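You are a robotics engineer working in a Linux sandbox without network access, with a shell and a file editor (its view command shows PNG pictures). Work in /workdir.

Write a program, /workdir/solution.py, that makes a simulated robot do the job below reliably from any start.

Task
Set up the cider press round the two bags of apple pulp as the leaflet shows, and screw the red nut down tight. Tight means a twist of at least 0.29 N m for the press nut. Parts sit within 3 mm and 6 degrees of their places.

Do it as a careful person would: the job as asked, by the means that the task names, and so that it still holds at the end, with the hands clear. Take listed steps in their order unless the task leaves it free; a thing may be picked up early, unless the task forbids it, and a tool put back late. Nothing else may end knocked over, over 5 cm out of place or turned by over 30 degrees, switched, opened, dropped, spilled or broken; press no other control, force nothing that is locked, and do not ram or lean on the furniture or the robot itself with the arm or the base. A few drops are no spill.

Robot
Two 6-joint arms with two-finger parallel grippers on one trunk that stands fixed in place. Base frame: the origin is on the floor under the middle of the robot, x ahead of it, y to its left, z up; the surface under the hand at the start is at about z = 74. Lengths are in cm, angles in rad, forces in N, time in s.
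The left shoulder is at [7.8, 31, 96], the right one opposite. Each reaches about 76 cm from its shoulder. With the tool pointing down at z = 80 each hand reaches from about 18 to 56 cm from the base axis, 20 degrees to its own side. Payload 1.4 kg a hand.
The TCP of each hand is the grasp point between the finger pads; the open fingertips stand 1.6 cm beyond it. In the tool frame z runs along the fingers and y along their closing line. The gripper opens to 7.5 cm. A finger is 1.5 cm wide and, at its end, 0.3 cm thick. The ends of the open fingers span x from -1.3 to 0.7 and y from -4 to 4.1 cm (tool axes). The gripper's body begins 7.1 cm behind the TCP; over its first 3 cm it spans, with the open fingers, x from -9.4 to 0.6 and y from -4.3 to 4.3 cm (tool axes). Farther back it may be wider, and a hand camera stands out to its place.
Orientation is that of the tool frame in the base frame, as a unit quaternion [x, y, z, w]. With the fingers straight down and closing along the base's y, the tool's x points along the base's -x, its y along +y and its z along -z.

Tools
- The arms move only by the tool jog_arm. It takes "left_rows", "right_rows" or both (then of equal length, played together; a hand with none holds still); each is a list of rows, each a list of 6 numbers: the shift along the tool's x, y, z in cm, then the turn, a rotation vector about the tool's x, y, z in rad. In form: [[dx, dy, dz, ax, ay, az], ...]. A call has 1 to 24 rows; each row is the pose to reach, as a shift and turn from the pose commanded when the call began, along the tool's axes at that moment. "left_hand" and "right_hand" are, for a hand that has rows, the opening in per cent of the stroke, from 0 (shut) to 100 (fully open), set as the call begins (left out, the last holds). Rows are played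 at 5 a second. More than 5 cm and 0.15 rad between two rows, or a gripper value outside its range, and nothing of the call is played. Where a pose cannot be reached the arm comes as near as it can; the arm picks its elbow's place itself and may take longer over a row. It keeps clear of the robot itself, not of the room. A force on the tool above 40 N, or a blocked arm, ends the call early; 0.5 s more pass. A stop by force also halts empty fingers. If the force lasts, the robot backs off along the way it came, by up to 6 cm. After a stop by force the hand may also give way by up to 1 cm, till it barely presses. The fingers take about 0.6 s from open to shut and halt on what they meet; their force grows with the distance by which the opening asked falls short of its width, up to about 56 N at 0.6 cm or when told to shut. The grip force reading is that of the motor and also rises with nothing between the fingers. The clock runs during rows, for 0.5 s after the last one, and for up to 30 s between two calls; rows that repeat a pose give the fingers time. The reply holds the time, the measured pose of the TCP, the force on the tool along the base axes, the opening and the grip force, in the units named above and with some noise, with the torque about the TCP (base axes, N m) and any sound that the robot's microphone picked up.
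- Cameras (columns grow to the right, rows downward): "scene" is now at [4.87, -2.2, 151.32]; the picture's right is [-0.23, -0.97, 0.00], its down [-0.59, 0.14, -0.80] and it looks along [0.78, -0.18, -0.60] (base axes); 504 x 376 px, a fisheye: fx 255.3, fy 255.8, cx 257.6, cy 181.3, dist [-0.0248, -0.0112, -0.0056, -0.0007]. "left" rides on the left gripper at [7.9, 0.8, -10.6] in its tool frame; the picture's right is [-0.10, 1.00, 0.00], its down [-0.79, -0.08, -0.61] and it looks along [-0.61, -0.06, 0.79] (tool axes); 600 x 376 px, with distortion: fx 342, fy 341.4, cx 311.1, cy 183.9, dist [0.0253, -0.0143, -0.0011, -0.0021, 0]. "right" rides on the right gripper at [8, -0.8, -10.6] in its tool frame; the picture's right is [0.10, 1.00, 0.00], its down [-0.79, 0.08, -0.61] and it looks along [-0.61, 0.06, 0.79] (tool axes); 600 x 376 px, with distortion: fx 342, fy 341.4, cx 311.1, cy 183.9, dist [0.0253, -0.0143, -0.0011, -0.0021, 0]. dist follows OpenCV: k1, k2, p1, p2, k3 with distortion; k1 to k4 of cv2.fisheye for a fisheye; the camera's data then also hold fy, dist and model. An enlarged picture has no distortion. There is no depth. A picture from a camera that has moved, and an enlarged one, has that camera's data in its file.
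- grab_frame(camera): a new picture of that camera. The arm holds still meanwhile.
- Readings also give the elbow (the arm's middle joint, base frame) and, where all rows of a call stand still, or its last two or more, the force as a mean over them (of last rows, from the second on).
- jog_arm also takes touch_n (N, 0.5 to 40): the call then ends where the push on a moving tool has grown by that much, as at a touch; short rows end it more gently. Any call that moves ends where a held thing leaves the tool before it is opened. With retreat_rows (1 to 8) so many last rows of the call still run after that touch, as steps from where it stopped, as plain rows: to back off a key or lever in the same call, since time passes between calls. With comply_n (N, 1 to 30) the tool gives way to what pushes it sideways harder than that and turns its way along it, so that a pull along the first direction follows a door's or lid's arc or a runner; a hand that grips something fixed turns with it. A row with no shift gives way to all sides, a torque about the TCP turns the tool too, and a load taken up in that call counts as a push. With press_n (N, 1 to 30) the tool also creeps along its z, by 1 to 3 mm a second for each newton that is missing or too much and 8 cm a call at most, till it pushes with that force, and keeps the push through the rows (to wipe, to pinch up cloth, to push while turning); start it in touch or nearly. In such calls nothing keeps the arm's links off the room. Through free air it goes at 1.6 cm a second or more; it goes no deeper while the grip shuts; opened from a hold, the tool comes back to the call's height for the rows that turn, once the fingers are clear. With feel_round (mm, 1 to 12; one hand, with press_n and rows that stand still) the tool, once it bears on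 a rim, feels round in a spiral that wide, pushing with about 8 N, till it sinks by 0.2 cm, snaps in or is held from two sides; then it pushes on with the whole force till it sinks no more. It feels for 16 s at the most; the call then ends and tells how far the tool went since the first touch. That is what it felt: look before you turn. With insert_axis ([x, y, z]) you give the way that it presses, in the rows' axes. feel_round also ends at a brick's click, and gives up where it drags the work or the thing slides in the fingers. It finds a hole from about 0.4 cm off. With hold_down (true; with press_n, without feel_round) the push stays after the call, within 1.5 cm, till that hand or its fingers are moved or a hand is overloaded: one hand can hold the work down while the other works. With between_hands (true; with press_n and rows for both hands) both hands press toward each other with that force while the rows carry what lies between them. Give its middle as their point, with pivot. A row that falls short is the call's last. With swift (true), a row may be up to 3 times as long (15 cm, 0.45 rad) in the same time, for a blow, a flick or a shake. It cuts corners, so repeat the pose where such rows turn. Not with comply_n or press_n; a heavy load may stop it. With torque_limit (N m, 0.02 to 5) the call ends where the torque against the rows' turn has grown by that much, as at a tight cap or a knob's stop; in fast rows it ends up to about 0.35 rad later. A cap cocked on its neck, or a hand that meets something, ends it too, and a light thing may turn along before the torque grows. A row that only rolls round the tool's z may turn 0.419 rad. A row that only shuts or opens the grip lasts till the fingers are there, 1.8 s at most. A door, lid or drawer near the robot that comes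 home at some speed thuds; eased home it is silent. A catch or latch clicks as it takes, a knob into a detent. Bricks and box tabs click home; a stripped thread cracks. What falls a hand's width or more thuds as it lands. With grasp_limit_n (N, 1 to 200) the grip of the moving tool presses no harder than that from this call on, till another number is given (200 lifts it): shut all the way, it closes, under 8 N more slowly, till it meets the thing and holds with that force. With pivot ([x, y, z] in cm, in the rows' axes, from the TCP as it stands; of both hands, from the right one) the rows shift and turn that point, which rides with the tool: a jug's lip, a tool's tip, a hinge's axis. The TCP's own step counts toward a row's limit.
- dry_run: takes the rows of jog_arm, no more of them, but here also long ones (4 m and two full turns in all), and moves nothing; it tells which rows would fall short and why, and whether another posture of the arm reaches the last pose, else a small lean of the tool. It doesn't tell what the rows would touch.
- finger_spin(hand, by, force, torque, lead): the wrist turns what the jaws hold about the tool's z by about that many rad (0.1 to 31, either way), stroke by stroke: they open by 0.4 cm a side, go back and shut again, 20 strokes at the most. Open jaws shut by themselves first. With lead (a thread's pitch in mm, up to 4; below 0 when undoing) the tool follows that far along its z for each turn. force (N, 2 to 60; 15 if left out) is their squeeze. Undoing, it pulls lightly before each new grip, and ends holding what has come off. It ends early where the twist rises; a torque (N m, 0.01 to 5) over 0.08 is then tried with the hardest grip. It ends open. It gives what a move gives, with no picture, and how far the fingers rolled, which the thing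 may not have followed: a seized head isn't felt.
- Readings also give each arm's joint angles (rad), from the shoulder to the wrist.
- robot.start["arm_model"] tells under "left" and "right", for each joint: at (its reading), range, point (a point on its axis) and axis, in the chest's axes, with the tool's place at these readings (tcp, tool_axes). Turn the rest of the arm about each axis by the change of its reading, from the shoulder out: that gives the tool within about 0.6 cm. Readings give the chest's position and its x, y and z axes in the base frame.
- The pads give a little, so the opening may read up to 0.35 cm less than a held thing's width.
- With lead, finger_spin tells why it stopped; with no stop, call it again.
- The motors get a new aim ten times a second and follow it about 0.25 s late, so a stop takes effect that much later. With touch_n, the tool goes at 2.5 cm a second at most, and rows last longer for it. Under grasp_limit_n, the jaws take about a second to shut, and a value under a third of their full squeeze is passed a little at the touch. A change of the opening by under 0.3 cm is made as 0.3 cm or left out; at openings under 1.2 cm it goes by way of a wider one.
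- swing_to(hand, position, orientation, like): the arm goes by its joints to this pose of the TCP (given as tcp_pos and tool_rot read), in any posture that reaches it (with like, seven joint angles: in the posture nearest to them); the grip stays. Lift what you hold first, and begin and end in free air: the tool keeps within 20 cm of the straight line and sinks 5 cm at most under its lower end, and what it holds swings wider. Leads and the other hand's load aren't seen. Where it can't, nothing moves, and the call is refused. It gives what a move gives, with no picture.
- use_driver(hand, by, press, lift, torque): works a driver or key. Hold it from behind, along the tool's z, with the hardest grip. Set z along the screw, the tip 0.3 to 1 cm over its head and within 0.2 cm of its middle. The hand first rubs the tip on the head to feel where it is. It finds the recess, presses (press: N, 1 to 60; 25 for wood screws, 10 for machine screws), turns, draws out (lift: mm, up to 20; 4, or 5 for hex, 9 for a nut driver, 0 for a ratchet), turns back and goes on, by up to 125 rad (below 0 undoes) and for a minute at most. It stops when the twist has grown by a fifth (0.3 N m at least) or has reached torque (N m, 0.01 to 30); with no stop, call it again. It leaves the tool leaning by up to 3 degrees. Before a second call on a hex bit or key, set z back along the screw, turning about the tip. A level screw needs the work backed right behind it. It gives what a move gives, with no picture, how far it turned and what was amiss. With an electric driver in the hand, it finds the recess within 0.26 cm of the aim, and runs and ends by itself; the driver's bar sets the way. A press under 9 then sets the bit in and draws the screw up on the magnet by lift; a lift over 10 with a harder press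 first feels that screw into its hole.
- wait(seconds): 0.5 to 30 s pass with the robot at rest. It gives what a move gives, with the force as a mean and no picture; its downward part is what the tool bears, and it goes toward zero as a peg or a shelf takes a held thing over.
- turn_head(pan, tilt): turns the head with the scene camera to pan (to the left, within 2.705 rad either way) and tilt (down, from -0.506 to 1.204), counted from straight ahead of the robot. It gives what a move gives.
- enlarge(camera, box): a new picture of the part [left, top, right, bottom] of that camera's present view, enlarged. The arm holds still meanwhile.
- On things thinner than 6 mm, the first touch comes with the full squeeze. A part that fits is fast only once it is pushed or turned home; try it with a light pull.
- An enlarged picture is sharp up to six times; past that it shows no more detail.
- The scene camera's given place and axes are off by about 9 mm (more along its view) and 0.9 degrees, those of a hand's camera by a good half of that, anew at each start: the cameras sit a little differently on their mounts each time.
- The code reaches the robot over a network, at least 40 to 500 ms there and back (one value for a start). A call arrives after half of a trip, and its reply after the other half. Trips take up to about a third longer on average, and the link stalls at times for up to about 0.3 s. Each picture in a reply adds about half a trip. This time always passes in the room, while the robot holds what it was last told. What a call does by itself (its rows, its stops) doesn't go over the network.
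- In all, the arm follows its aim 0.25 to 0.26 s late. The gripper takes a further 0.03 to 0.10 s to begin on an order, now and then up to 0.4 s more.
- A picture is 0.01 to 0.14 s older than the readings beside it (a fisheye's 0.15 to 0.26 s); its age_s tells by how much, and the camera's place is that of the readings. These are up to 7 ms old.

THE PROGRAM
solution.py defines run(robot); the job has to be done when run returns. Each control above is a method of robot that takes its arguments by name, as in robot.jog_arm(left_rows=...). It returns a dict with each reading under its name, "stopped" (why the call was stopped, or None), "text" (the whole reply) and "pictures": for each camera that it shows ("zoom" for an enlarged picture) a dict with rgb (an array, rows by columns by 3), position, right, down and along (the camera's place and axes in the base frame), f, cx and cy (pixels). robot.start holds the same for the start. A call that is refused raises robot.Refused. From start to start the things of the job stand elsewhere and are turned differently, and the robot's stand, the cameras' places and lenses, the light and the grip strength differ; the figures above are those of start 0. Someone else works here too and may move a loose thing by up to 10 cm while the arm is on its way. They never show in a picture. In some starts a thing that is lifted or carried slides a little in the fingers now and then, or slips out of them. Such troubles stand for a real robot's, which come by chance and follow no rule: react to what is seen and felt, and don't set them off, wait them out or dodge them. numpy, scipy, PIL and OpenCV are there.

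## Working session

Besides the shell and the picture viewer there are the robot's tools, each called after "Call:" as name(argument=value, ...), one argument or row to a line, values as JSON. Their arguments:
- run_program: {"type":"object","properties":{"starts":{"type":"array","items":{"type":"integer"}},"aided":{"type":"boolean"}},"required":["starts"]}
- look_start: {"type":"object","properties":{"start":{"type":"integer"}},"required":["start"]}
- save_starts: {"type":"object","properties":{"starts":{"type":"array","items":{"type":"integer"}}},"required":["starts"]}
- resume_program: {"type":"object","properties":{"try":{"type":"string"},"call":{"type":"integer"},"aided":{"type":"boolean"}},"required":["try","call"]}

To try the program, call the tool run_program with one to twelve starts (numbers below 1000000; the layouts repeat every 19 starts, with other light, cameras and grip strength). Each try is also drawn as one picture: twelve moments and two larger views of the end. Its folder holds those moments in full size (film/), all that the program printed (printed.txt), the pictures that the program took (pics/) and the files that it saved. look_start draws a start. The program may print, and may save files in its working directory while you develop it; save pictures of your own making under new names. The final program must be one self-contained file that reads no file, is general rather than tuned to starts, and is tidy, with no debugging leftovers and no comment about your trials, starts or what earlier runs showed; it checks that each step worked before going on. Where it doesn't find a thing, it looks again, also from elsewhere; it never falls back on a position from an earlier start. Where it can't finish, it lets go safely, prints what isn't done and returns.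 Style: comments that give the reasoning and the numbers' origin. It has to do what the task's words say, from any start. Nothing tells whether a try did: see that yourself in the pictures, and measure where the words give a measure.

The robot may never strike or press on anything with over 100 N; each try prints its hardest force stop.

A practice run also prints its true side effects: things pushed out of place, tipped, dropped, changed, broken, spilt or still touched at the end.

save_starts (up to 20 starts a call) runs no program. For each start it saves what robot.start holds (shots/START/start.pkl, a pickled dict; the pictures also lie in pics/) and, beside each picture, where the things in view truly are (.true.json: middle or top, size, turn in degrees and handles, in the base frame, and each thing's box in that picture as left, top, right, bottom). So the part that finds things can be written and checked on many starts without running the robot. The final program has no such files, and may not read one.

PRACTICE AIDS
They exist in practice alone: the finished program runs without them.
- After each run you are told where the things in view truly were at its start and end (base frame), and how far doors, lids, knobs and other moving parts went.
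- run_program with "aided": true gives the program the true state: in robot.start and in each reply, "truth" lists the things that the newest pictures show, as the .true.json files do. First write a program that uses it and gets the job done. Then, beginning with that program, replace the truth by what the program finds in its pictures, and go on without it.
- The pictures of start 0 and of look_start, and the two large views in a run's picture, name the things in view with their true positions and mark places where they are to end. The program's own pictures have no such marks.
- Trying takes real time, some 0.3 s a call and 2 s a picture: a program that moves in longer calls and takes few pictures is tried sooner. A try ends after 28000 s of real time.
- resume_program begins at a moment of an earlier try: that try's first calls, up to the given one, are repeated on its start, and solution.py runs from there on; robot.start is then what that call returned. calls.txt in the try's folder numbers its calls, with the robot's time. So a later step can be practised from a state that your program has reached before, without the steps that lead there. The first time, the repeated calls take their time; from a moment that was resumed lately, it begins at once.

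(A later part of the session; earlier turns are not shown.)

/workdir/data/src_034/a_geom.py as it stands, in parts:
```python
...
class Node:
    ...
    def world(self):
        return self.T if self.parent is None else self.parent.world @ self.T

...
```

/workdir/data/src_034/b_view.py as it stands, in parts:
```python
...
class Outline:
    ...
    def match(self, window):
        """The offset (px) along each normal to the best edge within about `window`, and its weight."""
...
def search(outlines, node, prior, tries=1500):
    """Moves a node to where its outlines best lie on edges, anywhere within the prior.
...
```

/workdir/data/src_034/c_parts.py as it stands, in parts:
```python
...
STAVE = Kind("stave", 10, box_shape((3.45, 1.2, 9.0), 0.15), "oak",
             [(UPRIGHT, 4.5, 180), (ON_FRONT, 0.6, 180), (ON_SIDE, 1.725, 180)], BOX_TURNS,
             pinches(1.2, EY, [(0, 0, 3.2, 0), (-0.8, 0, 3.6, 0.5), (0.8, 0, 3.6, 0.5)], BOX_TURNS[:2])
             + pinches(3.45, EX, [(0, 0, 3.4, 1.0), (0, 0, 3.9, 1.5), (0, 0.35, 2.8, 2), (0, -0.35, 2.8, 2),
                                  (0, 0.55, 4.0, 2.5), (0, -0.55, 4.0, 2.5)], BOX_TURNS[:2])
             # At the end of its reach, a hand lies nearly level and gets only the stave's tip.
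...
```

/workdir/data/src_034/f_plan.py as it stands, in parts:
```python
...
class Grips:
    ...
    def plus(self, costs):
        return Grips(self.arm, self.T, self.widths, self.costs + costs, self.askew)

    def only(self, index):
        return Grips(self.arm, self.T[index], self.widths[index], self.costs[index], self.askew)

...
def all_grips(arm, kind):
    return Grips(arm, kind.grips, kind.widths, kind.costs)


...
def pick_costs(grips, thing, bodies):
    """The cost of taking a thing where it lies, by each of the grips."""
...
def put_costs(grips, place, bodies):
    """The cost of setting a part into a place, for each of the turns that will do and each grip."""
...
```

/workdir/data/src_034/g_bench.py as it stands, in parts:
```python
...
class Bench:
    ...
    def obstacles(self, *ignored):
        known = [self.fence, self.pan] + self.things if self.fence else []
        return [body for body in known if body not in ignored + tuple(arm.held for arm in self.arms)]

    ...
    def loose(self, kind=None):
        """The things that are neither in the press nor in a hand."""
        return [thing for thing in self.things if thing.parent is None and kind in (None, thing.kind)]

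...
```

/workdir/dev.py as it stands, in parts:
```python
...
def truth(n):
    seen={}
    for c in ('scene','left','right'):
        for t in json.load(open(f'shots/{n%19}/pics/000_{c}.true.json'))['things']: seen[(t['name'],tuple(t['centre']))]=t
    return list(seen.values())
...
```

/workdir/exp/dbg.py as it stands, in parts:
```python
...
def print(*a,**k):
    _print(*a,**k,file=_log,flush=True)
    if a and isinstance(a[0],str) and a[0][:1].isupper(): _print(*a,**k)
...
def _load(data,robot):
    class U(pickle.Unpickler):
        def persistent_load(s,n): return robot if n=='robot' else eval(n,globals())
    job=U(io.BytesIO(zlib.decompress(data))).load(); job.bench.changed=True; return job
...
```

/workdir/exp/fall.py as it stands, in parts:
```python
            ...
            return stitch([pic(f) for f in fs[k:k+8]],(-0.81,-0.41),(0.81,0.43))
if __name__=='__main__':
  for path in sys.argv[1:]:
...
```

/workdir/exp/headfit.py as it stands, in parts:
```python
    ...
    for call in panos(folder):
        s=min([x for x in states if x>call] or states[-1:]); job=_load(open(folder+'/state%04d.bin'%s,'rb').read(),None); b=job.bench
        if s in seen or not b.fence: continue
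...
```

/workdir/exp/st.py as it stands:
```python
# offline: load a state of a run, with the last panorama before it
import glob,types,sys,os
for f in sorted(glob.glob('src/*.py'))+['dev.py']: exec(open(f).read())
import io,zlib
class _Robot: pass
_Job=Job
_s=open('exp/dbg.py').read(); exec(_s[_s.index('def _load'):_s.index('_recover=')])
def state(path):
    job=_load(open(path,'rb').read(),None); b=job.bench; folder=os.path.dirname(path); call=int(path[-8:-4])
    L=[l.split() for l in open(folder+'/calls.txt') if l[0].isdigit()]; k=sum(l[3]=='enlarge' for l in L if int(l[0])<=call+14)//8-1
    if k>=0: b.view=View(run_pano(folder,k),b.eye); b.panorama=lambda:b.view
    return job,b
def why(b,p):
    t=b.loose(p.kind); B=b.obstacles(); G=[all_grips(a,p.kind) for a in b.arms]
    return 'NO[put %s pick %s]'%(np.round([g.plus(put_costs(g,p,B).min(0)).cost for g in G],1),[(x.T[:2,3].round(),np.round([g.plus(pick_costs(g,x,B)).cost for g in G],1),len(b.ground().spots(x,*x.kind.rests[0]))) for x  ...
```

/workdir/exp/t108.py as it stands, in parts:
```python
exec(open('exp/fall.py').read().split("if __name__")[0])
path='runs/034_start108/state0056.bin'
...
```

```bash
cd /workdir && cat exp/hist2.py; cat exp/wide.py
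```

```text
import sys; _a=sys.argv; sys.argv=['x','x']; exec(open('exp/hist.py').read())
# only the last entry of each phase for each thing
for f in _a[2:]:
    H=[l for l in hist('runs/'+f,_a[1]) if 'PAN' not in l]; last={}
    for l in H:
        d=np.array(l.split('(')[-1].split(')')[0].split(),float); last[l.split('[')[1].split(']')[0],np.sign(d[np.abs(d).argmax()])]=l
    print('==',f,'\n'.join(l.replace(_a[1],'') for l in sorted(last.values(),key=lambda l:int(l.split()[0][1:]))))
import re,glob,json,sys,numpy as np
# every first touch-down of a stave: where its foot truly was, radially and tangentially, against the slot
for f in sys.argv[1:]:
    TR={}
    for l in open('runs/'+f+'/truth.txt'): c,T=json.loads(l); TR[c]=T
    out=[]; kind=None
    for l in open('runs/'+f+'/log.txt'):
        if l.startswith('plan'): kind=l.split()[1]; arm=l.split()[2]
        if 'gripped' in l: g=l.split()[3]; lean=int(l.split()[5])
        m=re.match(r'  L(\d+) c(\d+)',l)
        if m: L,c=int(m.group(1)),int(m.group(2)); w=0; last=l
        if ' lag ' in l and l.rstrip().endswith('w'): w+=1
        if 'lower ->' in l and 'entry -inf' not in l and kind=='stave' and g!='1.20':
            out.append('L%d %s lean%d w%d h%s'%(L,arm[0],lean,w,l.split()[2]))
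    if out: print(f,'; '.join(out))
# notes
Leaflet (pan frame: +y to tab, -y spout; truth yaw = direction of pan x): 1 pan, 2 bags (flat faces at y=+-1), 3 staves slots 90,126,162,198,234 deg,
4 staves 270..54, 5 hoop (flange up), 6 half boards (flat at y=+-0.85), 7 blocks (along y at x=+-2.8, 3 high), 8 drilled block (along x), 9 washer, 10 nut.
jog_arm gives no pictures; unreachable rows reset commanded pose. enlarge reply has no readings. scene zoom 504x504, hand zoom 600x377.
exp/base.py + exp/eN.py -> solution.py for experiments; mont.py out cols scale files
exp/kin.py: analytic fk/ik verified. enlarge box must be inside the picture. runs/006_start4/log.pkl = calibration set (scene zooms + hand pics of the pan).
Robot's base plate (z~88, x<~14) hides near strip & must be avoided. Keep prints short (run_program echoes them).
calib sets now runs/007_start{4,9}/log.pkl (load() in exp/base.py; files >40MB get lost at restarts). Two starts in one run_program call run in parallel.
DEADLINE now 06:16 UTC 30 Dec
```

```bash
cd /workdir && cat > exp/shove.py <<'E'
import re,json,sys,numpy as np
# when did parts that sit in the press move, and what was the hand doing?
name=sys.argv[1]
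for f in sys.argv[2:]:
    ev=[]; c=0; kind=''; done=False; ctx={}
    for l in open('runs/'+f+'/log.txt'):
        m=re.match(r'  L(\d+) c(\d+)',l)
        if l.startswith('plan'): kind=' '.join(l.split()[1:3])
        if 'gripped' in l: kind+=' g'+l.split()[3]+' lean'+l.split()[5]
        if m: L,c=int(m.group(1)),int(m.group(2)); ctx[c]=[L,kind,0,'']
        if ' lag ' in l and l.rstrip().endswith('w'): ctx[c][2]+=1
        if 'lower ->' in l: ctx[c][3]='h'+l.split()[2]
    cs=np.array(sorted(ctx)); last={}; out=[]
    for l in open('runs/'+f+'/truth.txt'):
        c,T=json.loads(l); P=[t for t in T if t['name']=='press pan']
        if not P: continue
        P=P[0]; a=np.radians(P['yaw']); R=np.array([[np.cos(a),np.sin(a)],[-np.sin(a),np.cos(a)]])
        for t in T:
            if name in t['name']:
                d=R@(np.array(t['centre'][:2])-P['centre'][:2])+[0,0.2]
                if np.linalg.norm(d)<4.5 and t['centre'][2]<{'bag':81,'board':85.8,'block':87.2}[name]:
                    k=int(np.sign(d[np.abs(d).argmax()])); x=ctx[cs[max(np.searchsorted(cs,c)-1,0)]]
                    if name in x[1].split()[0] or (name=='board' and x[1].startswith('half')): last[k]=d; continue
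                    if k in last and np.linalg.norm(d-last[k])>0.13: out.append('  c%d L%d %s w%d %s: %s -> %s'%(c,*x,last[k].round(2),d.round(2))); last[k]=d
                    last.setdefault(k,d)
    print(f); print('\n'.join(out))
E
python3 exp/shove.py bag 034_start{96,97,99,100,102,110,113} 029_start{6,76,79,86,87,89,91,94} | cut -c1-130
```

```text
034_start96

034_start97

034_start99

034_start100

034_start102
  c771 L82 stave right g3.45 lean48 w2 h-0.04: [-0.12 -3.2 ] -> [-0.11 -2.9 ]
034_start110
  c909 L98 stave left g3.45 lean24 w2 h1.26: [-0.03  3.51] -> [-0.12  3.4 ]
034_start113

029_start6

029_start76

029_start79
  c1837 L192 nut right g3.32 lean24 g3.32 lean36 g3.32 lean48 g3.32 lean48 g3.32 lean48 g3.32 lean48 g3.32 lean36 g3.32 lean48 g3.
029_start86

029_start87

029_start89

029_start91

029_start94
```

```bash
cd /workdir && python3 exp/wide.py 034_start{96,97,99,100,102,110,113} 029_start{6,76,79,86,87,89,91,94}; cat > exp/wide2.py <<'E'
import re,json,sys,numpy as np
f=sys.argv[1]; lo,hi=map(int,sys.argv[2:4]); TR={}
for l in open('runs/'+f+'/truth.txt'): c,T=json.loads(l); TR[c]=T
def at(c):
    T=TR[max(k for k in TR if k<=c)]; P=[t for t in T if t['name']=='press pan'][0]; a=np.radians(P['yaw']); R=np.array([[np.cos(a),np.sin(a)],[-np.sin(a),np.cos(a)]]); out=[]
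    for t in T:
        if 'stave' in t['name'] and t['centre'][2]>82.1:
            d=R@(np.array(t['centre'][:2])-P['centre'][:2])+[0,0.2]; ang=np.degrees(np.arctan2(d[1],d[0]))-90; k=round(ang/36); e=np.radians(ang-36*k); r=np.linalg.norm(d)
            out.append('slot%d(az %.0f) rad %.2f tan %.2f z %.1f tilt %s dyaw %.0f'%(k%10,(36*k+90+P['yaw']+180)%360-180,r*np.cos(e)-7.12,r*np.sin(e),t['centre'][2]-81.8,t['tilt'],(t['yaw']-P['yaw']-36*k+90)%180-90))
    return out
for l in open('runs/'+f+'/log.txt'):
    m=re.match(r'  L(\d+) c(\d+)',l)
    if m: L,c=int(m.group(1)),int(m.group(2))
    if 'L' in globals() and lo<=L<=hi:
        if m: print(re.sub(' +',' ',l.strip())[:150]); print('       TRUE',at(c),'| later',at(c+5))
        elif ' lag ' not in l: print(re.sub(' +',' ',l.strip())[:120])
E
python3 exp/wide2.py 034_start110 89 101
```

```text
034_start96 L88 l lean24 w2 h1.28; L89 l lean24 w2 h1.32; L90 l lean24 w2 h0.60; L91 l lean24 w0 h0.04
034_start100 L77 l lean36 w0 h-0.06; L82 l lean48 w1 h0.14
034_start102 L57 l lean24 w0 h-0.05; L82 r lean48 w2 h-0.04
034_start110 L94 l lean24 w2 h1.38; L95 l lean24 w2 h1.36; L96 l lean24 w2 h1.32; L97 l lean24 w2 h1.31; L98 l lean24 w2 h1.26; L99 l lean24 w2 h1.26; L102 l lean24 w2 h1.16; L103 l lean24 w2 h1.14; L104 l lean24 w2 h1.06; L105 l lean24 w2 h1.18; L106 l lean24 w2 h0.96; L107 l lean24 w0 h-0.13; L115 r lean16 w1 h0.03
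029_start6 L58 l lean24 w1 h-0.10; L78 l lean36 w2 h-0.01
029_start76 L106 l lean48 w2 h1.31; L107 l lean48 w2 h1.31; L108 l lean48 w2 h1.29; L109 l lean48 w2 h1.41; L110 l lean48 w2 h1.22; L111 l lean48 w2 h1.70; L114 l lean48 w2 h1.26; L115 l lean48 w2 h1.30; L116 l lean48 w2 h1.32; L117 l lean48 w2 h1.38; L118 l lean48 w2 h1.47; L119 l lean48 w2 h1.23
029_start79 L86 l lean24 w0 h-0.09; L91 l lean24 w0 h0.01
029_start86 L97 l lean24 w2 h1.20; L98 l lean24 w2 h-0.04
029_start87 L43 r lean24 w1 h-0.09; L88 r lean48 w0 h-0.06
029_start89 L46 r lean24 w0 h-0.10; L110 r lean18 w0 h-0.11
029_start91 L95 l lean26 w1 h-0.00
L89 c767 t1499 l 0.90 0.85 hand [-0.01 0.02 -0. 0.01 0.07 -0.01] stave [ 0.02 -0. 0.08 0.09 -0.01 0.22] [0.07 0.02 0.09]
       TRUE ['slot8(az 104) rad 0.22 tan 0.03 z 2.1 tilt 1 dyaw -1'] | later ['slot8(az 104) rad 0.15 tan 0.15 z 1.8 tilt 1 dyaw -1']
lower -> -0.05 (end -0.10 entry 1.57) [-0. -0. 0.05 0.14 -0.03 0.12] [-0.2 -0.5 4.5]
L90 c793 t1535 l 0.80 0.81 hand [-0.04 -0.01 0.01 0.01 -0.05 0.09] stave [ 0.07 0.06 -0.02 0.28 0.19 1.38] [0.08 0.02 0.11]
       TRUE [] | later []
rests [-0.07 -0.06 -0.02 -0.28 -0.19 1.37]
placed stave 0.09 cm 1.4 deg
== state 793 fill stave real 2618 cpu 546
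plan stave left 5.6 5.6 False [33.95 34.36 76.58] -> [37.56 -3.41 81.8 ] True
L91 c798 t1551 l 0.82 0.82 hand [-0.07 -0.01 -0. 0.01 -0.07 -0.01] stave [-0.02 -0.35 1.04 -0.21 -0.29 1.68] [0.14 0.27 0.18]
       TRUE [] | later []
L92 c800 t1554 l 0.98 0.98 hand [-0.07 0.01 -0.01 -0.01 -0.06 0. ] stave [ 0.02 0.07 0.16 -2.27 0.08 0.27] [0.11 0.2 0.12]
       TRUE [] | later []
gripped 3.39 of 3.45 lean 24 [-0.03 0. -0.02 0. 0.44 0. ]
L93 c811 t1573 l 0.75 0.85 hand [ 0.03 0.07 -0.03 -0.18 0.06 -0.04] stave [ 0.02 0.24 0.06 -1.35 0.08 0.03] [0.01 0.07 0.04]
       TRUE ['slot9(az 140) rad 2.48 tan 0.07 z 3.1 tilt 6 dyaw -8'] | later ['slot9(az 140) rad -0.38 tan -0.10 z 1.9 tilt 2 dyaw -8']
L94 c815 t1579 l 0.90 0.83 hand [ 0.03 -0.2 -0.06 0.26 -0.08 0.07] stave [ 0.02 0.17 0.02 -1.15 0.31 0.1 ] [0.01 0.06 0.03]
       TRUE ['slot9(az 140) rad 0.08 tan 0.28 z 2.0 tilt 4 dyaw -8'] | later ['slot9(az 140) rad -0.08 tan 0.01 z 2.1 tilt 3 dyaw -8']
lower -> 1.38 (end -0.10 entry 1.57) [-0.04 -0.09 -1.38 1.28 1.65 0.36] [ 0.4 -0.1 1.5]
L95 c836 t1613 l 0.87 0.83 hand [ 0. 0.08 -0.01 -0.02 -0.11 -0.02] stave [ 0.01 0.04 -0.01 -0.4 0.13 0.05] [0.01 0.05 0.03]
       TRUE ['slot9(az 140) rad -0.02 tan -0.06 z 2.2 tilt 3 dyaw -8'] | later ['slot9(az 140) rad -0.21 tan 0.17 z 1.9 tilt 3 dyaw -8']
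lower -> 1.36 (end -0.10 entry 1.57) [-0.37 0.21 -1.36 1.53 2.01 0.21] [-0.6 0.5 0.5]
L96 c858 t1648 l 0.83 0.84 hand [ 0.01 -0.11 -0.05 0.02 -0.06 0.09] stave [-0.01 0.04 0.02 -0.24 0.05 0.05] [0.01 0.06 0.03]
       TRUE ['slot9(az 140) rad -0.07 tan 0.15 z 2.1 tilt 5 dyaw -7'] | later ['slot9(az 140) rad -0.30 tan -0.04 z 1.8 tilt 6 dyaw -7']
lower -> 1.32 (end -0.10 entry 1.57) [-0.12 0.13 -1.32 1.23 0.88 -0.17] [0.8 0.2 2.2]
L97 c876 t1678 l 0.86 0.81 hand [ 0.03 0.11 0.03 -0.05 -0.02 -0.03] stave [-0.03 0.03 0. -0.36 0.01 0.07] [0.01 0.06 0.03]
       TRUE ['slot9(az 140) rad -0.16 tan -0.05 z 1.9 tilt 6 dyaw -6'] | later ['slot9(az 140) rad 0.07 tan 0.14 z 2.0 tilt 6 dyaw -6']
lower -> 1.31 (end -0.10 entry 1.57) [-0.22 0.06 -1.31 1.04 0.86 -0.05] [ 0.6 1. -0.1]
L98 c895 t1710 l 0.81 0.83 hand [-0.01 0.01 -0.01 0.03 -0.1 -0.07] stave [-0.01 -0.01 -0. -0.16 0.12 0.04] [0.01 0.06 0.03]
       TRUE ['slot9(az 140) rad -0.29 tan 0.10 z 2.1 tilt 5 dyaw -6'] | later ['slot9(az 140) rad -0.77 tan 0.22 z 2.2 tilt 5 dyaw -6']
lower -> 1.26 (end -0.10 entry 1.57) [-0.02 -0.04 -1.26 1.7 1.22 0.05] [-0.3 1.2 3. ]
L99 c917 t1745 l 0.81 0.84 hand [ 0.06 0.05 -0.01 0.03 0.08 -0.05] stave [-0.01 0.07 0. -0.41 0.06 -0.06] [0.02 0.06 0.03]
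       TRUE ['slot9(az 140) rad 0.14 tan 0.06 z 1.9 tilt 8 dyaw -6'] | later ['slot9(az 140) rad 0.29 tan 0.19 z 1.9 tilt 8 dyaw -6']
lower -> 1.26 (end -0.10 entry 1.57) [-0.13 -0.06 -1.26 0.86 0.62 -0.12] [ 0.1 -0.2 1.2]
Trouble: the stave doesn't go down into its place
== recover 929
L100 c941 survey 20 things 3s pan [42.9 -8.13] 84.6 weak []
       TRUE ['slot8(az 104) rad 48.67 tan 8.35 z 14.5 tilt 58 dyaw -60'] | later ['slot9(az 140) rad 1.70 tan 0.07 z 3.3 tilt 4 dyaw -4']
plan stave left 6.5 6.5 False [21.75 43.96 96.98] -> [37.55 -3.42 81.8 ] True
L101 c948 t1808 l 0.88 0.83 hand [-0.04 0.04 -0. -0.2 0.05 -0.07] stave [ 0.04 -0.13 -0. 0.48 0.28 -0.11] [0.01 0.06 0.02]
       TRUE ['slot9(az 140) rad 1.70 tan 0.07 z 3.3 tilt 4 dyaw -4'] | later ['slot9(az 140) rad -0.07 tan 0.15 z 1.8 tilt 4 dyaw -4']
```

```bash
cd /workdir && python3 exp/wide2.py 029_start76 103 108 | cut -c1-170; echo; python3 exp/wide2.py 034_start96 85 91 | cut -c1-170; echo;  python3 exp/wide2.py 034_start102 79 82 | cut -c1-170; python3 - <<'E'
import cv2,numpy as np
ims=[cv2.imread('runs/%s/L%03d.jpg'%k) for k in (('034_start110',94),('029_start76',106),('034_start96',88))]
cv2.imwrite('pics/m.jpg',np.vstack([cv2.resize(i,(1464,564)) for i in ims]))
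E
```

```text
L103 c930 t1823 l 0.86 0.86 hand [-0.06 -0.1 -0.04 0.06 -0.01 -0.02] stave [ 0.67 -0.09 -0.12 -0.02 0.02 1.04] [0.13 0.23 0.12]
       TRUE [] | later []
L104 c932 t1826 l 0.81 0.81 hand [-0. -0. -0.01 0.02 -0.01 -0.02] stave [ 0.01 -0.03 -0.01 0.02 -0.06 0.27] [0.1 0.18 0.09]
       TRUE [] | later []
gripped 3.43 of 3.45 lean 48 [-0.06 0. -0.09 0. -0.17 0. ]
L105 c946 t1854 l 0.74 0.86 hand [-0.01 0.02 -0.01 -0.06 0.04 0.05] stave [-0.03 0.05 0.2 0.34 0.06 0.02] [0.02 0.12 0.03]
       TRUE ['slot5(az -177) rad 2.28 tan -0.20 z 3.4 tilt 1 dyaw 2'] | later ['slot5(az -177) rad 0.29 tan 0.00 z 1.7 tilt 1 dyaw 2']
L106 c952 t1862 l 0.79 0.87 hand [ 0.15 -0.14 -0.12 0.17 0.03 0.11] stave [-0.02 0.02 0.01 0.16 -0.15 0.01] [0.01 0.11 0.03]
       TRUE ['slot5(az -177) rad 0.29 tan 0.00 z 1.7 tilt 1 dyaw 2'] | later ['slot5(az -177) rad -0.01 tan -0.08 z 2.0 tilt 1 dyaw 2']
lower -> 1.31 (end -0.10 entry 1.57) [-0.27 0.24 -1.31 0.7 1.02 0.12] [-0.7 0. 3.1]
L107 c974 t1896 l 0.80 0.87 hand [-0.04 0.07 0.01 -0.13 -0.06 0. ] stave [-0.01 0.01 -0. 0.1 -0.06 0.01] [0.01 0.11 0.03]
       TRUE ['slot5(az -177) rad -0.02 tan -0.18 z 1.8 tilt 1 dyaw 2'] | later ['slot5(az -177) rad 0.18 tan -0.19 z 1.8 tilt 1 dyaw 2']
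lower -> 1.31 (end -0.10 entry 1.57) [-0.26 0.17 -1.31 0.49 1.36 -0.26] [-0.8 0.9 3.6]
L108 c997 t1931 l 0.77 0.87 hand [ 0.1 -0.1 -0.05 0.12 0.04 0.12] stave [-0.01 0.01 0. 0.13 0. -0. ] [0.01 0.11 0.03]
       TRUE ['slot5(az -177) rad 0.19 tan 0.01 z 1.7 tilt 1 dyaw 2'] | later ['slot5(az -177) rad -0.31 tan 0.03 z 2.1 tilt 1 dyaw 2']
lower -> 1.29 (end -0.10 entry 1.57) [-0.01 0.14 -1.29 0.51 -0.13 0.45] [0. 1.4 1.7]

L85 c796 t1387 l 0.91 0.91 hand [ 0.01 -0.01 0.02 0. -0. -0.01] stave [ 0.07 0.01 0.03 0.01 0.02 -2.43] [0.13 0.2 0.14]
       TRUE [] | later []
L86 c799 t1391 l 0.95 0.95 hand [-0. -0.02 0.03 -0.01 -0.01 0.01] stave [0.03 0.07 0.05 0.02 0.06 0.5 ] [0.1 0.16 0.11]
       TRUE [] | later []
gripped 3.40 of 3.45 lean 24 [-0.17 0. -0.2 0. -0.38 0. ]
L87 c814 t1417 l 0.87 0.85 hand [ 0.21 -0.1 -0.04 -0.09 -0.07 0.22] stave [-0.02 -0.06 0.01 -0.89 0.24 0.05] [0.02 0.08 0.07]
       TRUE ['slot5(az -177) rad 1.99 tan 0.01 z 3.2 tilt 1 dyaw 3'] | later ['slot5(az -177) rad -0.41 tan 0.04 z 1.9 tilt 1 dyaw 3']
L88 c819 t1424 l 0.84 0.83 hand [-0.06 0.03 -0.01 -0.02 -0.01 -0.07] stave [-0.01 0.02 0.01 -0.29 0.09 0.07] [0.02 0.08 0.07]
       TRUE ['slot5(az -177) rad -0.41 tan 0.04 z 1.9 tilt 1 dyaw 3'] | later ['slot5(az -177) rad -0.21 tan 0.03 z 1.9 tilt 1 dyaw 3']
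lower -> 1.28 (end -0.10 entry 1.57) [-0.07 0.09 -1.28 0.33 0.23 0.5 ] [-0.5 0.2 2.6]
L89 c840 t1455 l 0.92 0.85 hand [ 0. -0. -0.01 -0.11 0.02 -0.03] stave [ 0.01 0.03 0.03 -0.03 0.06 0.1 ] [0.02 0.08 0.07]
       TRUE ['slot5(az -177) rad -0.21 tan -0.07 z 2.0 tilt 2 dyaw 2'] | later ['slot5(az -177) rad -0.31 tan 0.03 z 1.3 tilt 2 dyaw 2']
lower -> 1.32 (end -0.10 entry 1.57) [-0.03 0.13 -1.32 0.55 -0.04 0.49] [-0.4 0.2 3.4]
L90 c853 t1476 l 0.92 0.85 hand [ 0.07 -0.06 -0.03 0.02 0.04 0.06] stave [ 0.03 0.05 0.03 -0.21 -0.01 0.19] [0.02 0.08 0.07]
       TRUE ['slot5(az -177) rad -0.31 tan -0.07 z 1.9 tilt 2 dyaw 2'] | later ['slot5(az -177) rad -0.71 tan 0.05 z 1.9 tilt 2 dyaw 2']
lower -> 0.60 (end -0.10 entry 1.57) [ 0.22 -0.01 -0.6 -0.24 -1.17 1.06] [-0.3 -1.3 1.5]
L91 c873 t1506 l 0.94 0.86 hand [-0.02 0.04 0.02 -0.02 -0.08 0.02] stave [ 0.02 0.05 0.04 -0.06 -0.03 0.27] [0.02 0.08 0.07]
       TRUE ['slot5(az -177) rad -0.41 tan -0.06 z 2.1 tilt 2 dyaw 3'] | later ['slot5(az -177) rad -0.00 tan 0.12 z 1.8 tilt 1 dyaw 1']
lower -> 0.04 (end -0.10 entry 1.57) [-0.29 0.01 -0.04 0.26 1.14 0.47] [-0.3 0.6 5. ]

L79 c740 t1226 r 0.96 0.96 hand [-0.01 -0. 0. 0. 0.01 -0. ] stave [ 0.02 0.07 0.01 -0.02 0. -0.22] [0.14 0.23 0.12]
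       TRUE [] | later []
L80 c743 t1231 r 0.84 0.84 hand [ 0.06 0.14 0.01 -0.08 0.01 0.05] stave [-0.19 -0.1 0.03 0.03 0.07 -0.03] [0.1 0.18 0.09]
       TRUE [] | later []
gripped 3.41 of 3.45 lean 48 [-0.07 0. -0.04 0. 0.14 0. ]
L81 c757 t1254 r 0.94 0.88 hand [ 0.03 0.03 -0.05 0.09 0.07 0.11] stave [-0.05 0.07 -0.05 0.43 0.45 0.03] [0.01 0.12 0.03]
       TRUE ['slot5(az -178) rad 1.68 tan -0.01 z 3.1 tilt 1 dyaw -1'] | later ['slot5(az -178) rad -0.72 tan -0.13 z 1.6 tilt 2 dyaw 0']
L82 c761 t1260 r 0.95 0.91 hand [ 0.06 0.11 -0.05 -0.05 -0.05 -0.03] stave [-0.01 0.16 -0.02 1.29 0.06 -0.03] [0.01 0.07 0.03]
       TRUE ['slot5(az -178) rad -0.32 tan -0.24 z 1.9 tilt 1 dyaw 0'] | later ['slot5(az -178) rad -0.61 tan 0.07 z 1.9 tilt 2 dyaw 0']
lower -> -0.04 (end -0.10 entry 1.57) [ 0.04 0.03 0.04 -0.16 1.03 0.17] [-2.9 0.1 5.8]
```

View /workdir/pics/m.jpg

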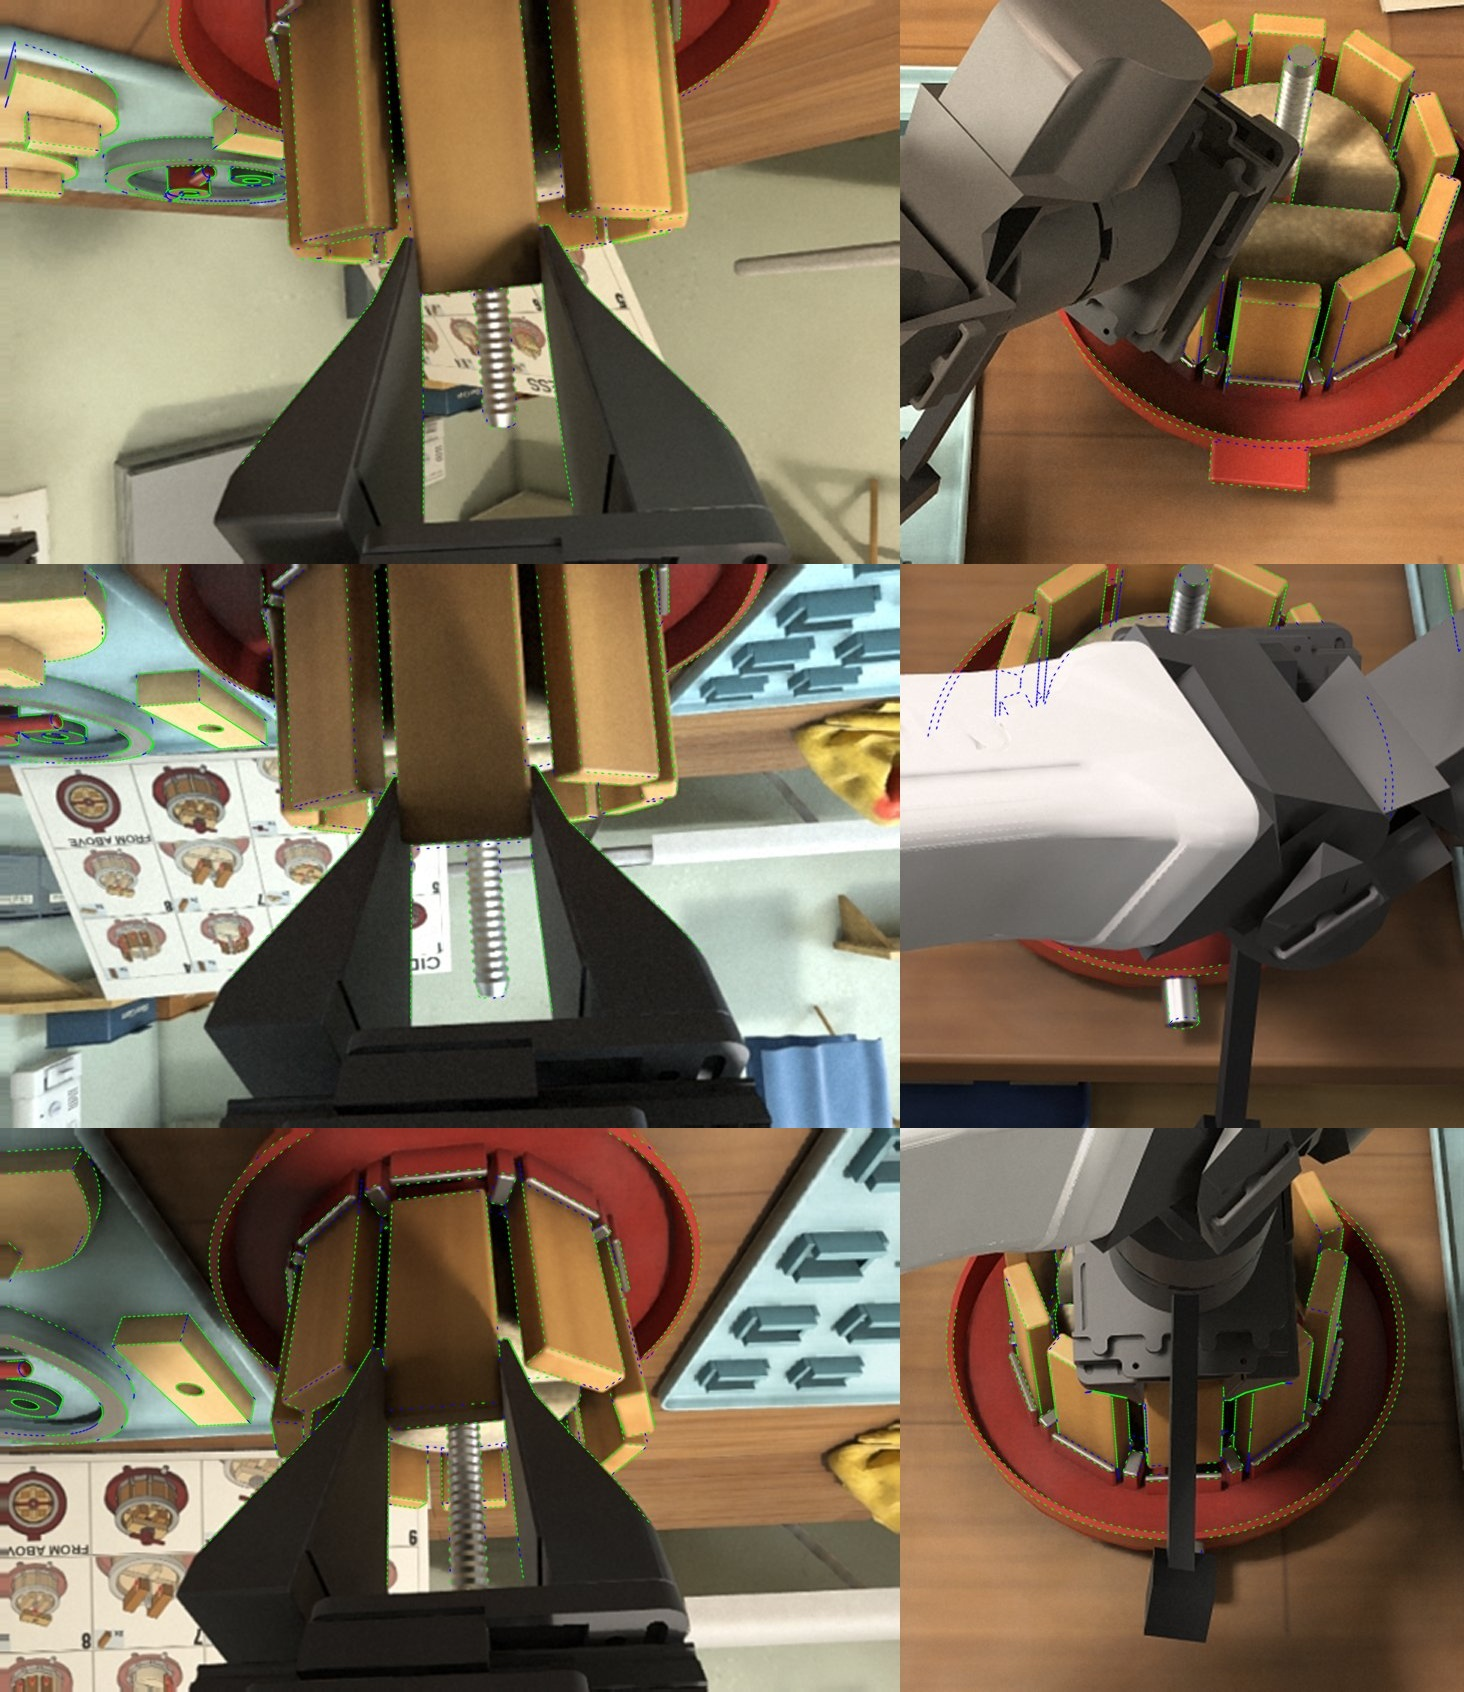

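```bash
cd /workdir && cat > exp/wide3.py <<'E'
import sys; a=sys.argv; sys.argv=[a[0],a[1],'0','0']; exec(open('exp/wide2.py').read())
for c in range(int(a[2]),int(a[3])): print(c,at(c))
E
python3 exp/wide3.py 029_start76 952 998 | cut -d' ' -f1,4- | uniq -f1; echo; python3 exp/wide3.py 034_start96 819 853 | cut -d' ' -f1,4- | uniq -f1; awk '/L106 c952/,/L107 c974/' runs/029_start76/log.txt | cut -c1-100; python3 - <<'E'
import json
T=[json.loads(l) for l in open('/workdir/runs/029_start76/truth.txt')]
for c,t in T:
    if c in (952,965): print(c,[(x['centre'],x['tilt'],x['yaw']) for x in t if 'stave' in x['name'] or 'pan' in x['name']])
E
```

```text
952 rad 0.29 tan 0.00 z 1.7 tilt 1 dyaw 2']
953 rad 0.08 tan -0.19 z 1.6 tilt 1 dyaw 2']
954 rad 0.17 tan -0.29 z 1.7 tilt 1 dyaw 2']
955 rad -0.01 tan -0.08 z 1.9 tilt 1 dyaw 2']
956 rad -0.11 tan -0.08 z 2.1 tilt 1 dyaw 2']
957 rad -0.01 tan -0.08 z 2.0 tilt 1 dyaw 2']
958 rad -0.02 tan -0.18 z 1.9 tilt 1 dyaw 2']
959 rad -0.11 tan -0.08 z 1.9 tilt 1 dyaw 2']
960 rad -0.11 tan 0.02 z 1.8 tilt 1 dyaw 2']
961 rad -0.11 tan 0.02 z 1.5 tilt 1 dyaw 2']
962 rad -0.11 tan 0.02 z 1.3 tilt 1 dyaw 2']
963 rad -0.20 tan 0.13 z 1.3 tilt 1 dyaw 2']
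966 rad -0.10 tan 0.12 z 1.3 tilt 2 dyaw 2']
968 rad 0.16 tan -0.49 z 1.6 tilt 2 dyaw 2']
969 rad -0.01 tan -0.08 z 2.4 tilt 1 dyaw 2']
970 rad -0.01 tan -0.08 z 2.3 tilt 1 dyaw 2']
971 rad -0.11 tan 0.02 z 2.1 tilt 1 dyaw 2']
972 rad -0.02 tan -0.18 z 1.8 tilt 1 dyaw 2']
975 rad 0.09 tan -0.09 z 1.7 tilt 1 dyaw 2']
976 rad -0.01 tan 0.02 z 1.8 tilt 1 dyaw 2']
977 rad 0.09 tan 0.01 z 1.8 tilt 1 dyaw 2']
978 rad 0.18 tan -0.19 z 1.6 tilt 1 dyaw 2']
979 rad 0.18 tan -0.19 z 1.8 tilt 1 dyaw 2']
980 rad -0.00 tan 0.12 z 2.3 tilt 1 dyaw 2']
981 rad -0.00 tan 0.12 z 2.1 tilt 1 dyaw 2']
982 rad 0.18 tan -0.19 z 1.6 tilt 1 dyaw 2']
983 rad -0.00 tan 0.12 z 1.6 tilt 1 dyaw 2']
984 rad -0.00 tan 0.12 z 1.4 tilt 1 dyaw 2']
985 rad -0.10 tan 0.22 z 1.4 tilt 1 dyaw 2']
986 rad -0.10 tan 0.12 z 1.3 tilt 2 dyaw 2']
990 rad 0.08 tan -0.19 z 1.5 tilt 2 dyaw 2']
991 rad 0.27 tan -0.40 z 1.7 tilt 2 dyaw 2']
992 rad 0.10 tan 0.11 z 2.4 tilt 1 dyaw 2']
993 rad 0.10 tan 0.11 z 2.1 tilt 1 dyaw 2']
994 rad 0.29 tan 0.00 z 1.6 tilt 1 dyaw 2']
995 rad 0.19 tan 0.01 z 1.7 tilt 1 dyaw 2']

819 rad -0.41 tan 0.04 z 1.9 tilt 1 dyaw 3']
820 rad -0.31 tan -0.07 z 1.9 tilt 1 dyaw 3']
821 rad -0.21 tan -0.07 z 1.9 tilt 1 dyaw 3']
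824 rad -0.21 tan 0.03 z 1.9 tilt 1 dyaw 3']
825 rad -0.30 tan 0.13 z 1.9 tilt 1 dyaw 3']
827 rad -0.31 tan 0.03 z 2.0 tilt 1 dyaw 3']
828 rad -0.30 tan 0.13 z 2.0 tilt 1 dyaw 3']
829 rad -0.31 tan 0.03 z 1.7 tilt 1 dyaw 3']
830 rad -0.31 tan 0.03 z 1.5 tilt 1 dyaw 3']
831 rad -0.30 tan 0.13 z 1.3 tilt 1 dyaw 3']
834 rad -0.31 tan 0.03 z 1.3 tilt 1 dyaw 2']
836 rad -0.02 tan -0.18 z 1.7 tilt 2 dyaw 2']
837 rad -0.40 tan 0.14 z 2.4 tilt 1 dyaw 2']
838 rad -0.21 tan -0.07 z 2.0 tilt 2 dyaw 2']
841 rad -0.21 tan 0.03 z 1.9 tilt 2 dyaw 2']
842 rad -0.31 tan 0.03 z 1.8 tilt 2 dyaw 2']
843 rad -0.40 tan 0.14 z 1.7 tilt 2 dyaw 2']
844 rad -0.31 tan 0.03 z 1.3 tilt 2 dyaw 2']
846 rad -0.31 tan 0.03 z 1.3 tilt 1 dyaw 2']
849 rad -0.31 tan 0.03 z 1.3 tilt 2 dyaw 2']
850 rad -0.21 tan -0.07 z 1.6 tilt 2 dyaw 2']
851 rad -0.31 tan -0.07 z 1.9 tilt 2 dyaw 2']
  L106 c952 t1862 l 0.79 0.87 hand [ 0.15 -0.14 -0.12  0.17  0.03  0.11] stave [-0.02  0.02  0.01  0
     1.79 1.91 lag 0.12 [-0.03 -0.03] [-0.2 -0.1 -1.4] 
     1.54 1.94 lag 0.40 [-0.03  0.13] [ 0.2  0.  -0.2] 
     1.29 1.83 lag 0.55 [-0.12  0.18] [ 0.6 -0.4  0. ] 
     1.04 1.52 lag 0.49 [-0.18  0.16] [-0.9  0.1 -0.4] 
     0.79 1.38 lag 0.60 [-0.16  0.24] [0.5 0.2 0.3] 
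     0.54 1.32 lag 0.78 [-0.25  0.24] [0.1 0.  1.9] 
     0.29 1.29 lag 1.00 [-0.17  0.28] [-0.8  2.1  3.2] 
     0.04 1.30 lag 1.26 [-0.24  0.25] [-0.7  0.8  4.1] 
     0.04 1.29 lag 1.25 [-0.3  0.2] [-0.7  0.7  2. ] w
     0.04 1.31 lag 1.27 [-0.27  0.24] [-0.7  0.   3.1] w
   lower -> 1.31 (end -0.10 entry 1.57) [-0.27  0.24 -1.31  0.7   1.02  0.12] [-0.7  0.   3.1]
  L107 c974 t1896 l 0.80 0.87 hand [-0.04  0.07  0.01 -0.13 -0.06  0.  ] stave [-0.01  0.01 -0.    0
952 [([44.8, -9.6, 83.8], 0, -87.0), ([50.8, -13.5, 81.8], 0, -123.0), ([50.4, -5.2, 81.8], 0, 129.0), ([46.7, -2.8, 81.8], 0, 164.0), ([42.3, -3.0, 81.8], 0, -160.0), ([39.3, -14.1, 81.8], 0, -50.0), ([51.9, -9.3, 81.8], 0, -88.0), ([38.9, -5.8, 81.8], 0, -123.0), ([47.3, -16.2, 81.8], 0, -159.0), ([43.0, -16.5, 81.8], 0, -15.0), ([37.2, -10.0, 83.5], 1, -85.0)]
965 [([44.8, -9.6, 83.8], 0, -87.0), ([50.8, -13.5, 81.8], 0, -123.0), ([50.4, -5.2, 81.8], 0, 129.0), ([46.7, -2.8, 81.8], 0, 164.0), ([42.3, -3.0, 81.8], 0, -160.0), ([39.3, -14.1, 81.8], 0, -50.0), ([51.9, -9.3, 81.8], 0, -88.0), ([38.9, -5.8, 81.8], 0, -123.0), ([47.3, -16.2, 81.8], 0, -159.0), ([43.0, -16.5, 81.8], 0, -15.0), ([37.7, -10.1, 83.1], 1, -85.0)]
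```

```bash
cd /workdir && export OMP_NUM_THREADS=1 OPENBLAS_NUM_THREADS=1 && cat > exp/wide4.py <<'E'
exec(open('exp/fall.py').read().split("if __name__")[0])
for f in sys.argv[1:]:
    folder='runs/'+f; L=open(folder+'/log.txt').read().split('== state ')
    for s in L:
        if ' fill stave' in s[:20] and 'of 3.45' in s and re.search(r'plan stave.*True\n(.*\n){1,4}.*of 3.45',s):
            call=int(s.split()[0]); job=_load(open(folder+'/state%04d.bin'%call,'rb').read(),None); b=job.bench
            st=[x for x in job.steps if x[0].kind is STAVE and not all(p.thing for p in x)][0]
            p=[p for p in sorted(st,key=lambda p:-p.world[0,3]) if not p.thing][0]; B=b.obstacles(); things=b.loose(STAVE)
            d=p.world[:2,3]-b.pan.T[:2,3]; print(f,call,'slot',p.world[:2,3],'az %.0f'%np.degrees(np.arctan2(d[1],d[0])),len(things),'left')
            for a in b.arms:
                g=all_grips(a,STAVE); g=g.plus(put_costs(g,p,B).min(0))
                for name,k in (('thin',g.widths<2),('wide',g.widths>2)):
                    h=g.only(k); A=all_grips(a,STAVE); A=A.only((A.widths<2)==(name=='thin'))
                    print('   ',a.name,name,'put %.1f'%h.cost,'direct %.1f'%min([h.plus(pick_costs(h,t,B)).cost for t in things]),'pick %.1f'%min(A.plus(pick_costs(A,t,B)).cost for t in things))
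E
python3 exp/wide4.py 034_start{96,100,102,110} 029_start{6,76,79,86,87}
```

```text
034_start96 790 slot [38.4   0.21] az -177 1 left
    left thin put 0.3 direct inf pick inf
    left wide put 4.3 direct 4.8 pick 1.6
    right thin put 0.3 direct inf pick inf
    right wide put 4.3 direct inf pick inf
034_start100 700 slot [43.54 -2.77] az 102 2 left
    left thin put 0.8 direct inf pick inf
    left wide put 4.3 direct 5.6 pick 2.6
    right thin put 0.3 direct inf pick inf
    right wide put 5.5 direct inf pick 7.2
034_start100 744 slot [39.76 -4.9 ] az 138 1 left
    left thin put inf direct inf pick inf
    left wide put 4.2 direct 6.1 pick 2.4
    right thin put 0.3 direct inf pick inf
    right wide put 4.1 direct inf pick inf
034_start102 460 slot [ 38.8 -10.1] az 146 6 left
    left thin put 4.4 direct 5.9 pick 0.4
    left wide put 4.0 direct 4.6 pick 1.3
    right thin put 0.3 direct 3.3 pick 2.0
    right wide put 3.8 direct 5.1 pick 1.9
034_start102 730 slot [ 37.61 -14.35] az -178 1 left
    left thin put 1.2 direct inf pick inf
    left wide put 4.7 direct 8.4 pick 4.1
    right thin put 0.3 direct inf pick inf
    right wide put 4.3 direct 6.1 pick 2.4
034_start110 793 slot [37.56 -3.41] az 139 1 left
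    left thin put 0.2 direct 18.3 pick 7.4
    left wide put 4.3 direct 5.6 pick 1.8
    right thin put 0.4 direct 8.3 pick 7.1
    right wide put 4.3 direct 6.5 pick 3.3
029_start6 468 slot [44.17 -4.24] az -44 5 left
    left thin put inf direct inf pick 0.6
    left wide put 8.4 direct 9.0 pick 1.3
    right thin put 0.3 direct inf pick inf
    right wide put 6.0 direct inf pick inf
029_start6 663 slot [31.98  1.63] az 172 1 left
    left thin put 0.4 direct inf pick inf
    left wide put 4.3 direct 6.3 pick 1.9
    right thin put 0.4 direct inf pick inf
    right wide put 4.3 direct inf pick inf
029_start76 924 slot [37.98 -9.38] az -178 1 left
    left thin put 0.9 direct inf pick inf
    left wide put 4.2 direct 5.6 pick 2.4
    right thin put 0.3 direct inf pick inf
    right wide put 4.2 direct 17.3 pick 10.6
029_start79 762 slot [40.25 -4.11] az -151 2 left
    left thin put 0.5 direct inf pick 4.0
    left wide put 4.1 direct 4.9 pick 1.4
    right thin put 0.0 direct inf pick inf
    right wide put 4.3 direct inf pick inf
029_start79 806 slot [39.38  0.21] az 174 1 left
    left thin put 0.3 direct inf pick inf
    left wide put 4.3 direct 4.9 pick 1.6
    right thin put 0.3 direct inf pick inf
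    right wide put 4.3 direct inf pick inf
029_start86 858 slot [40.04 -5.41] az 178 1 left
    left thin put 0.7 direct 4.4 pick 1.7
    left wide put 4.1 direct 4.6 pick 1.4
    right thin put 0.5 direct inf pick 15.0
    right wide put 4.1 direct inf pick inf
029_start87 345 slot [ 53.74 -10.22] az 4 10 left
    left thin put 2.3 direct 5.0 pick 0.3
    left wide put inf direct inf pick 1.3
    right thin put 1.0 direct 3.7 pick 0.4
    right wide put 1.3 direct 2.8 pick 1.4
029_start87 781 slot [ 44.9  -17.58] az -104 3 left
    left thin put 1.6 direct 6.9 pick 3.1
    left wide put inf direct inf pick 1.8
    right thin put 0.2 direct inf pick inf
    right wide put 4.0 direct 5.5 pick 2.4
```

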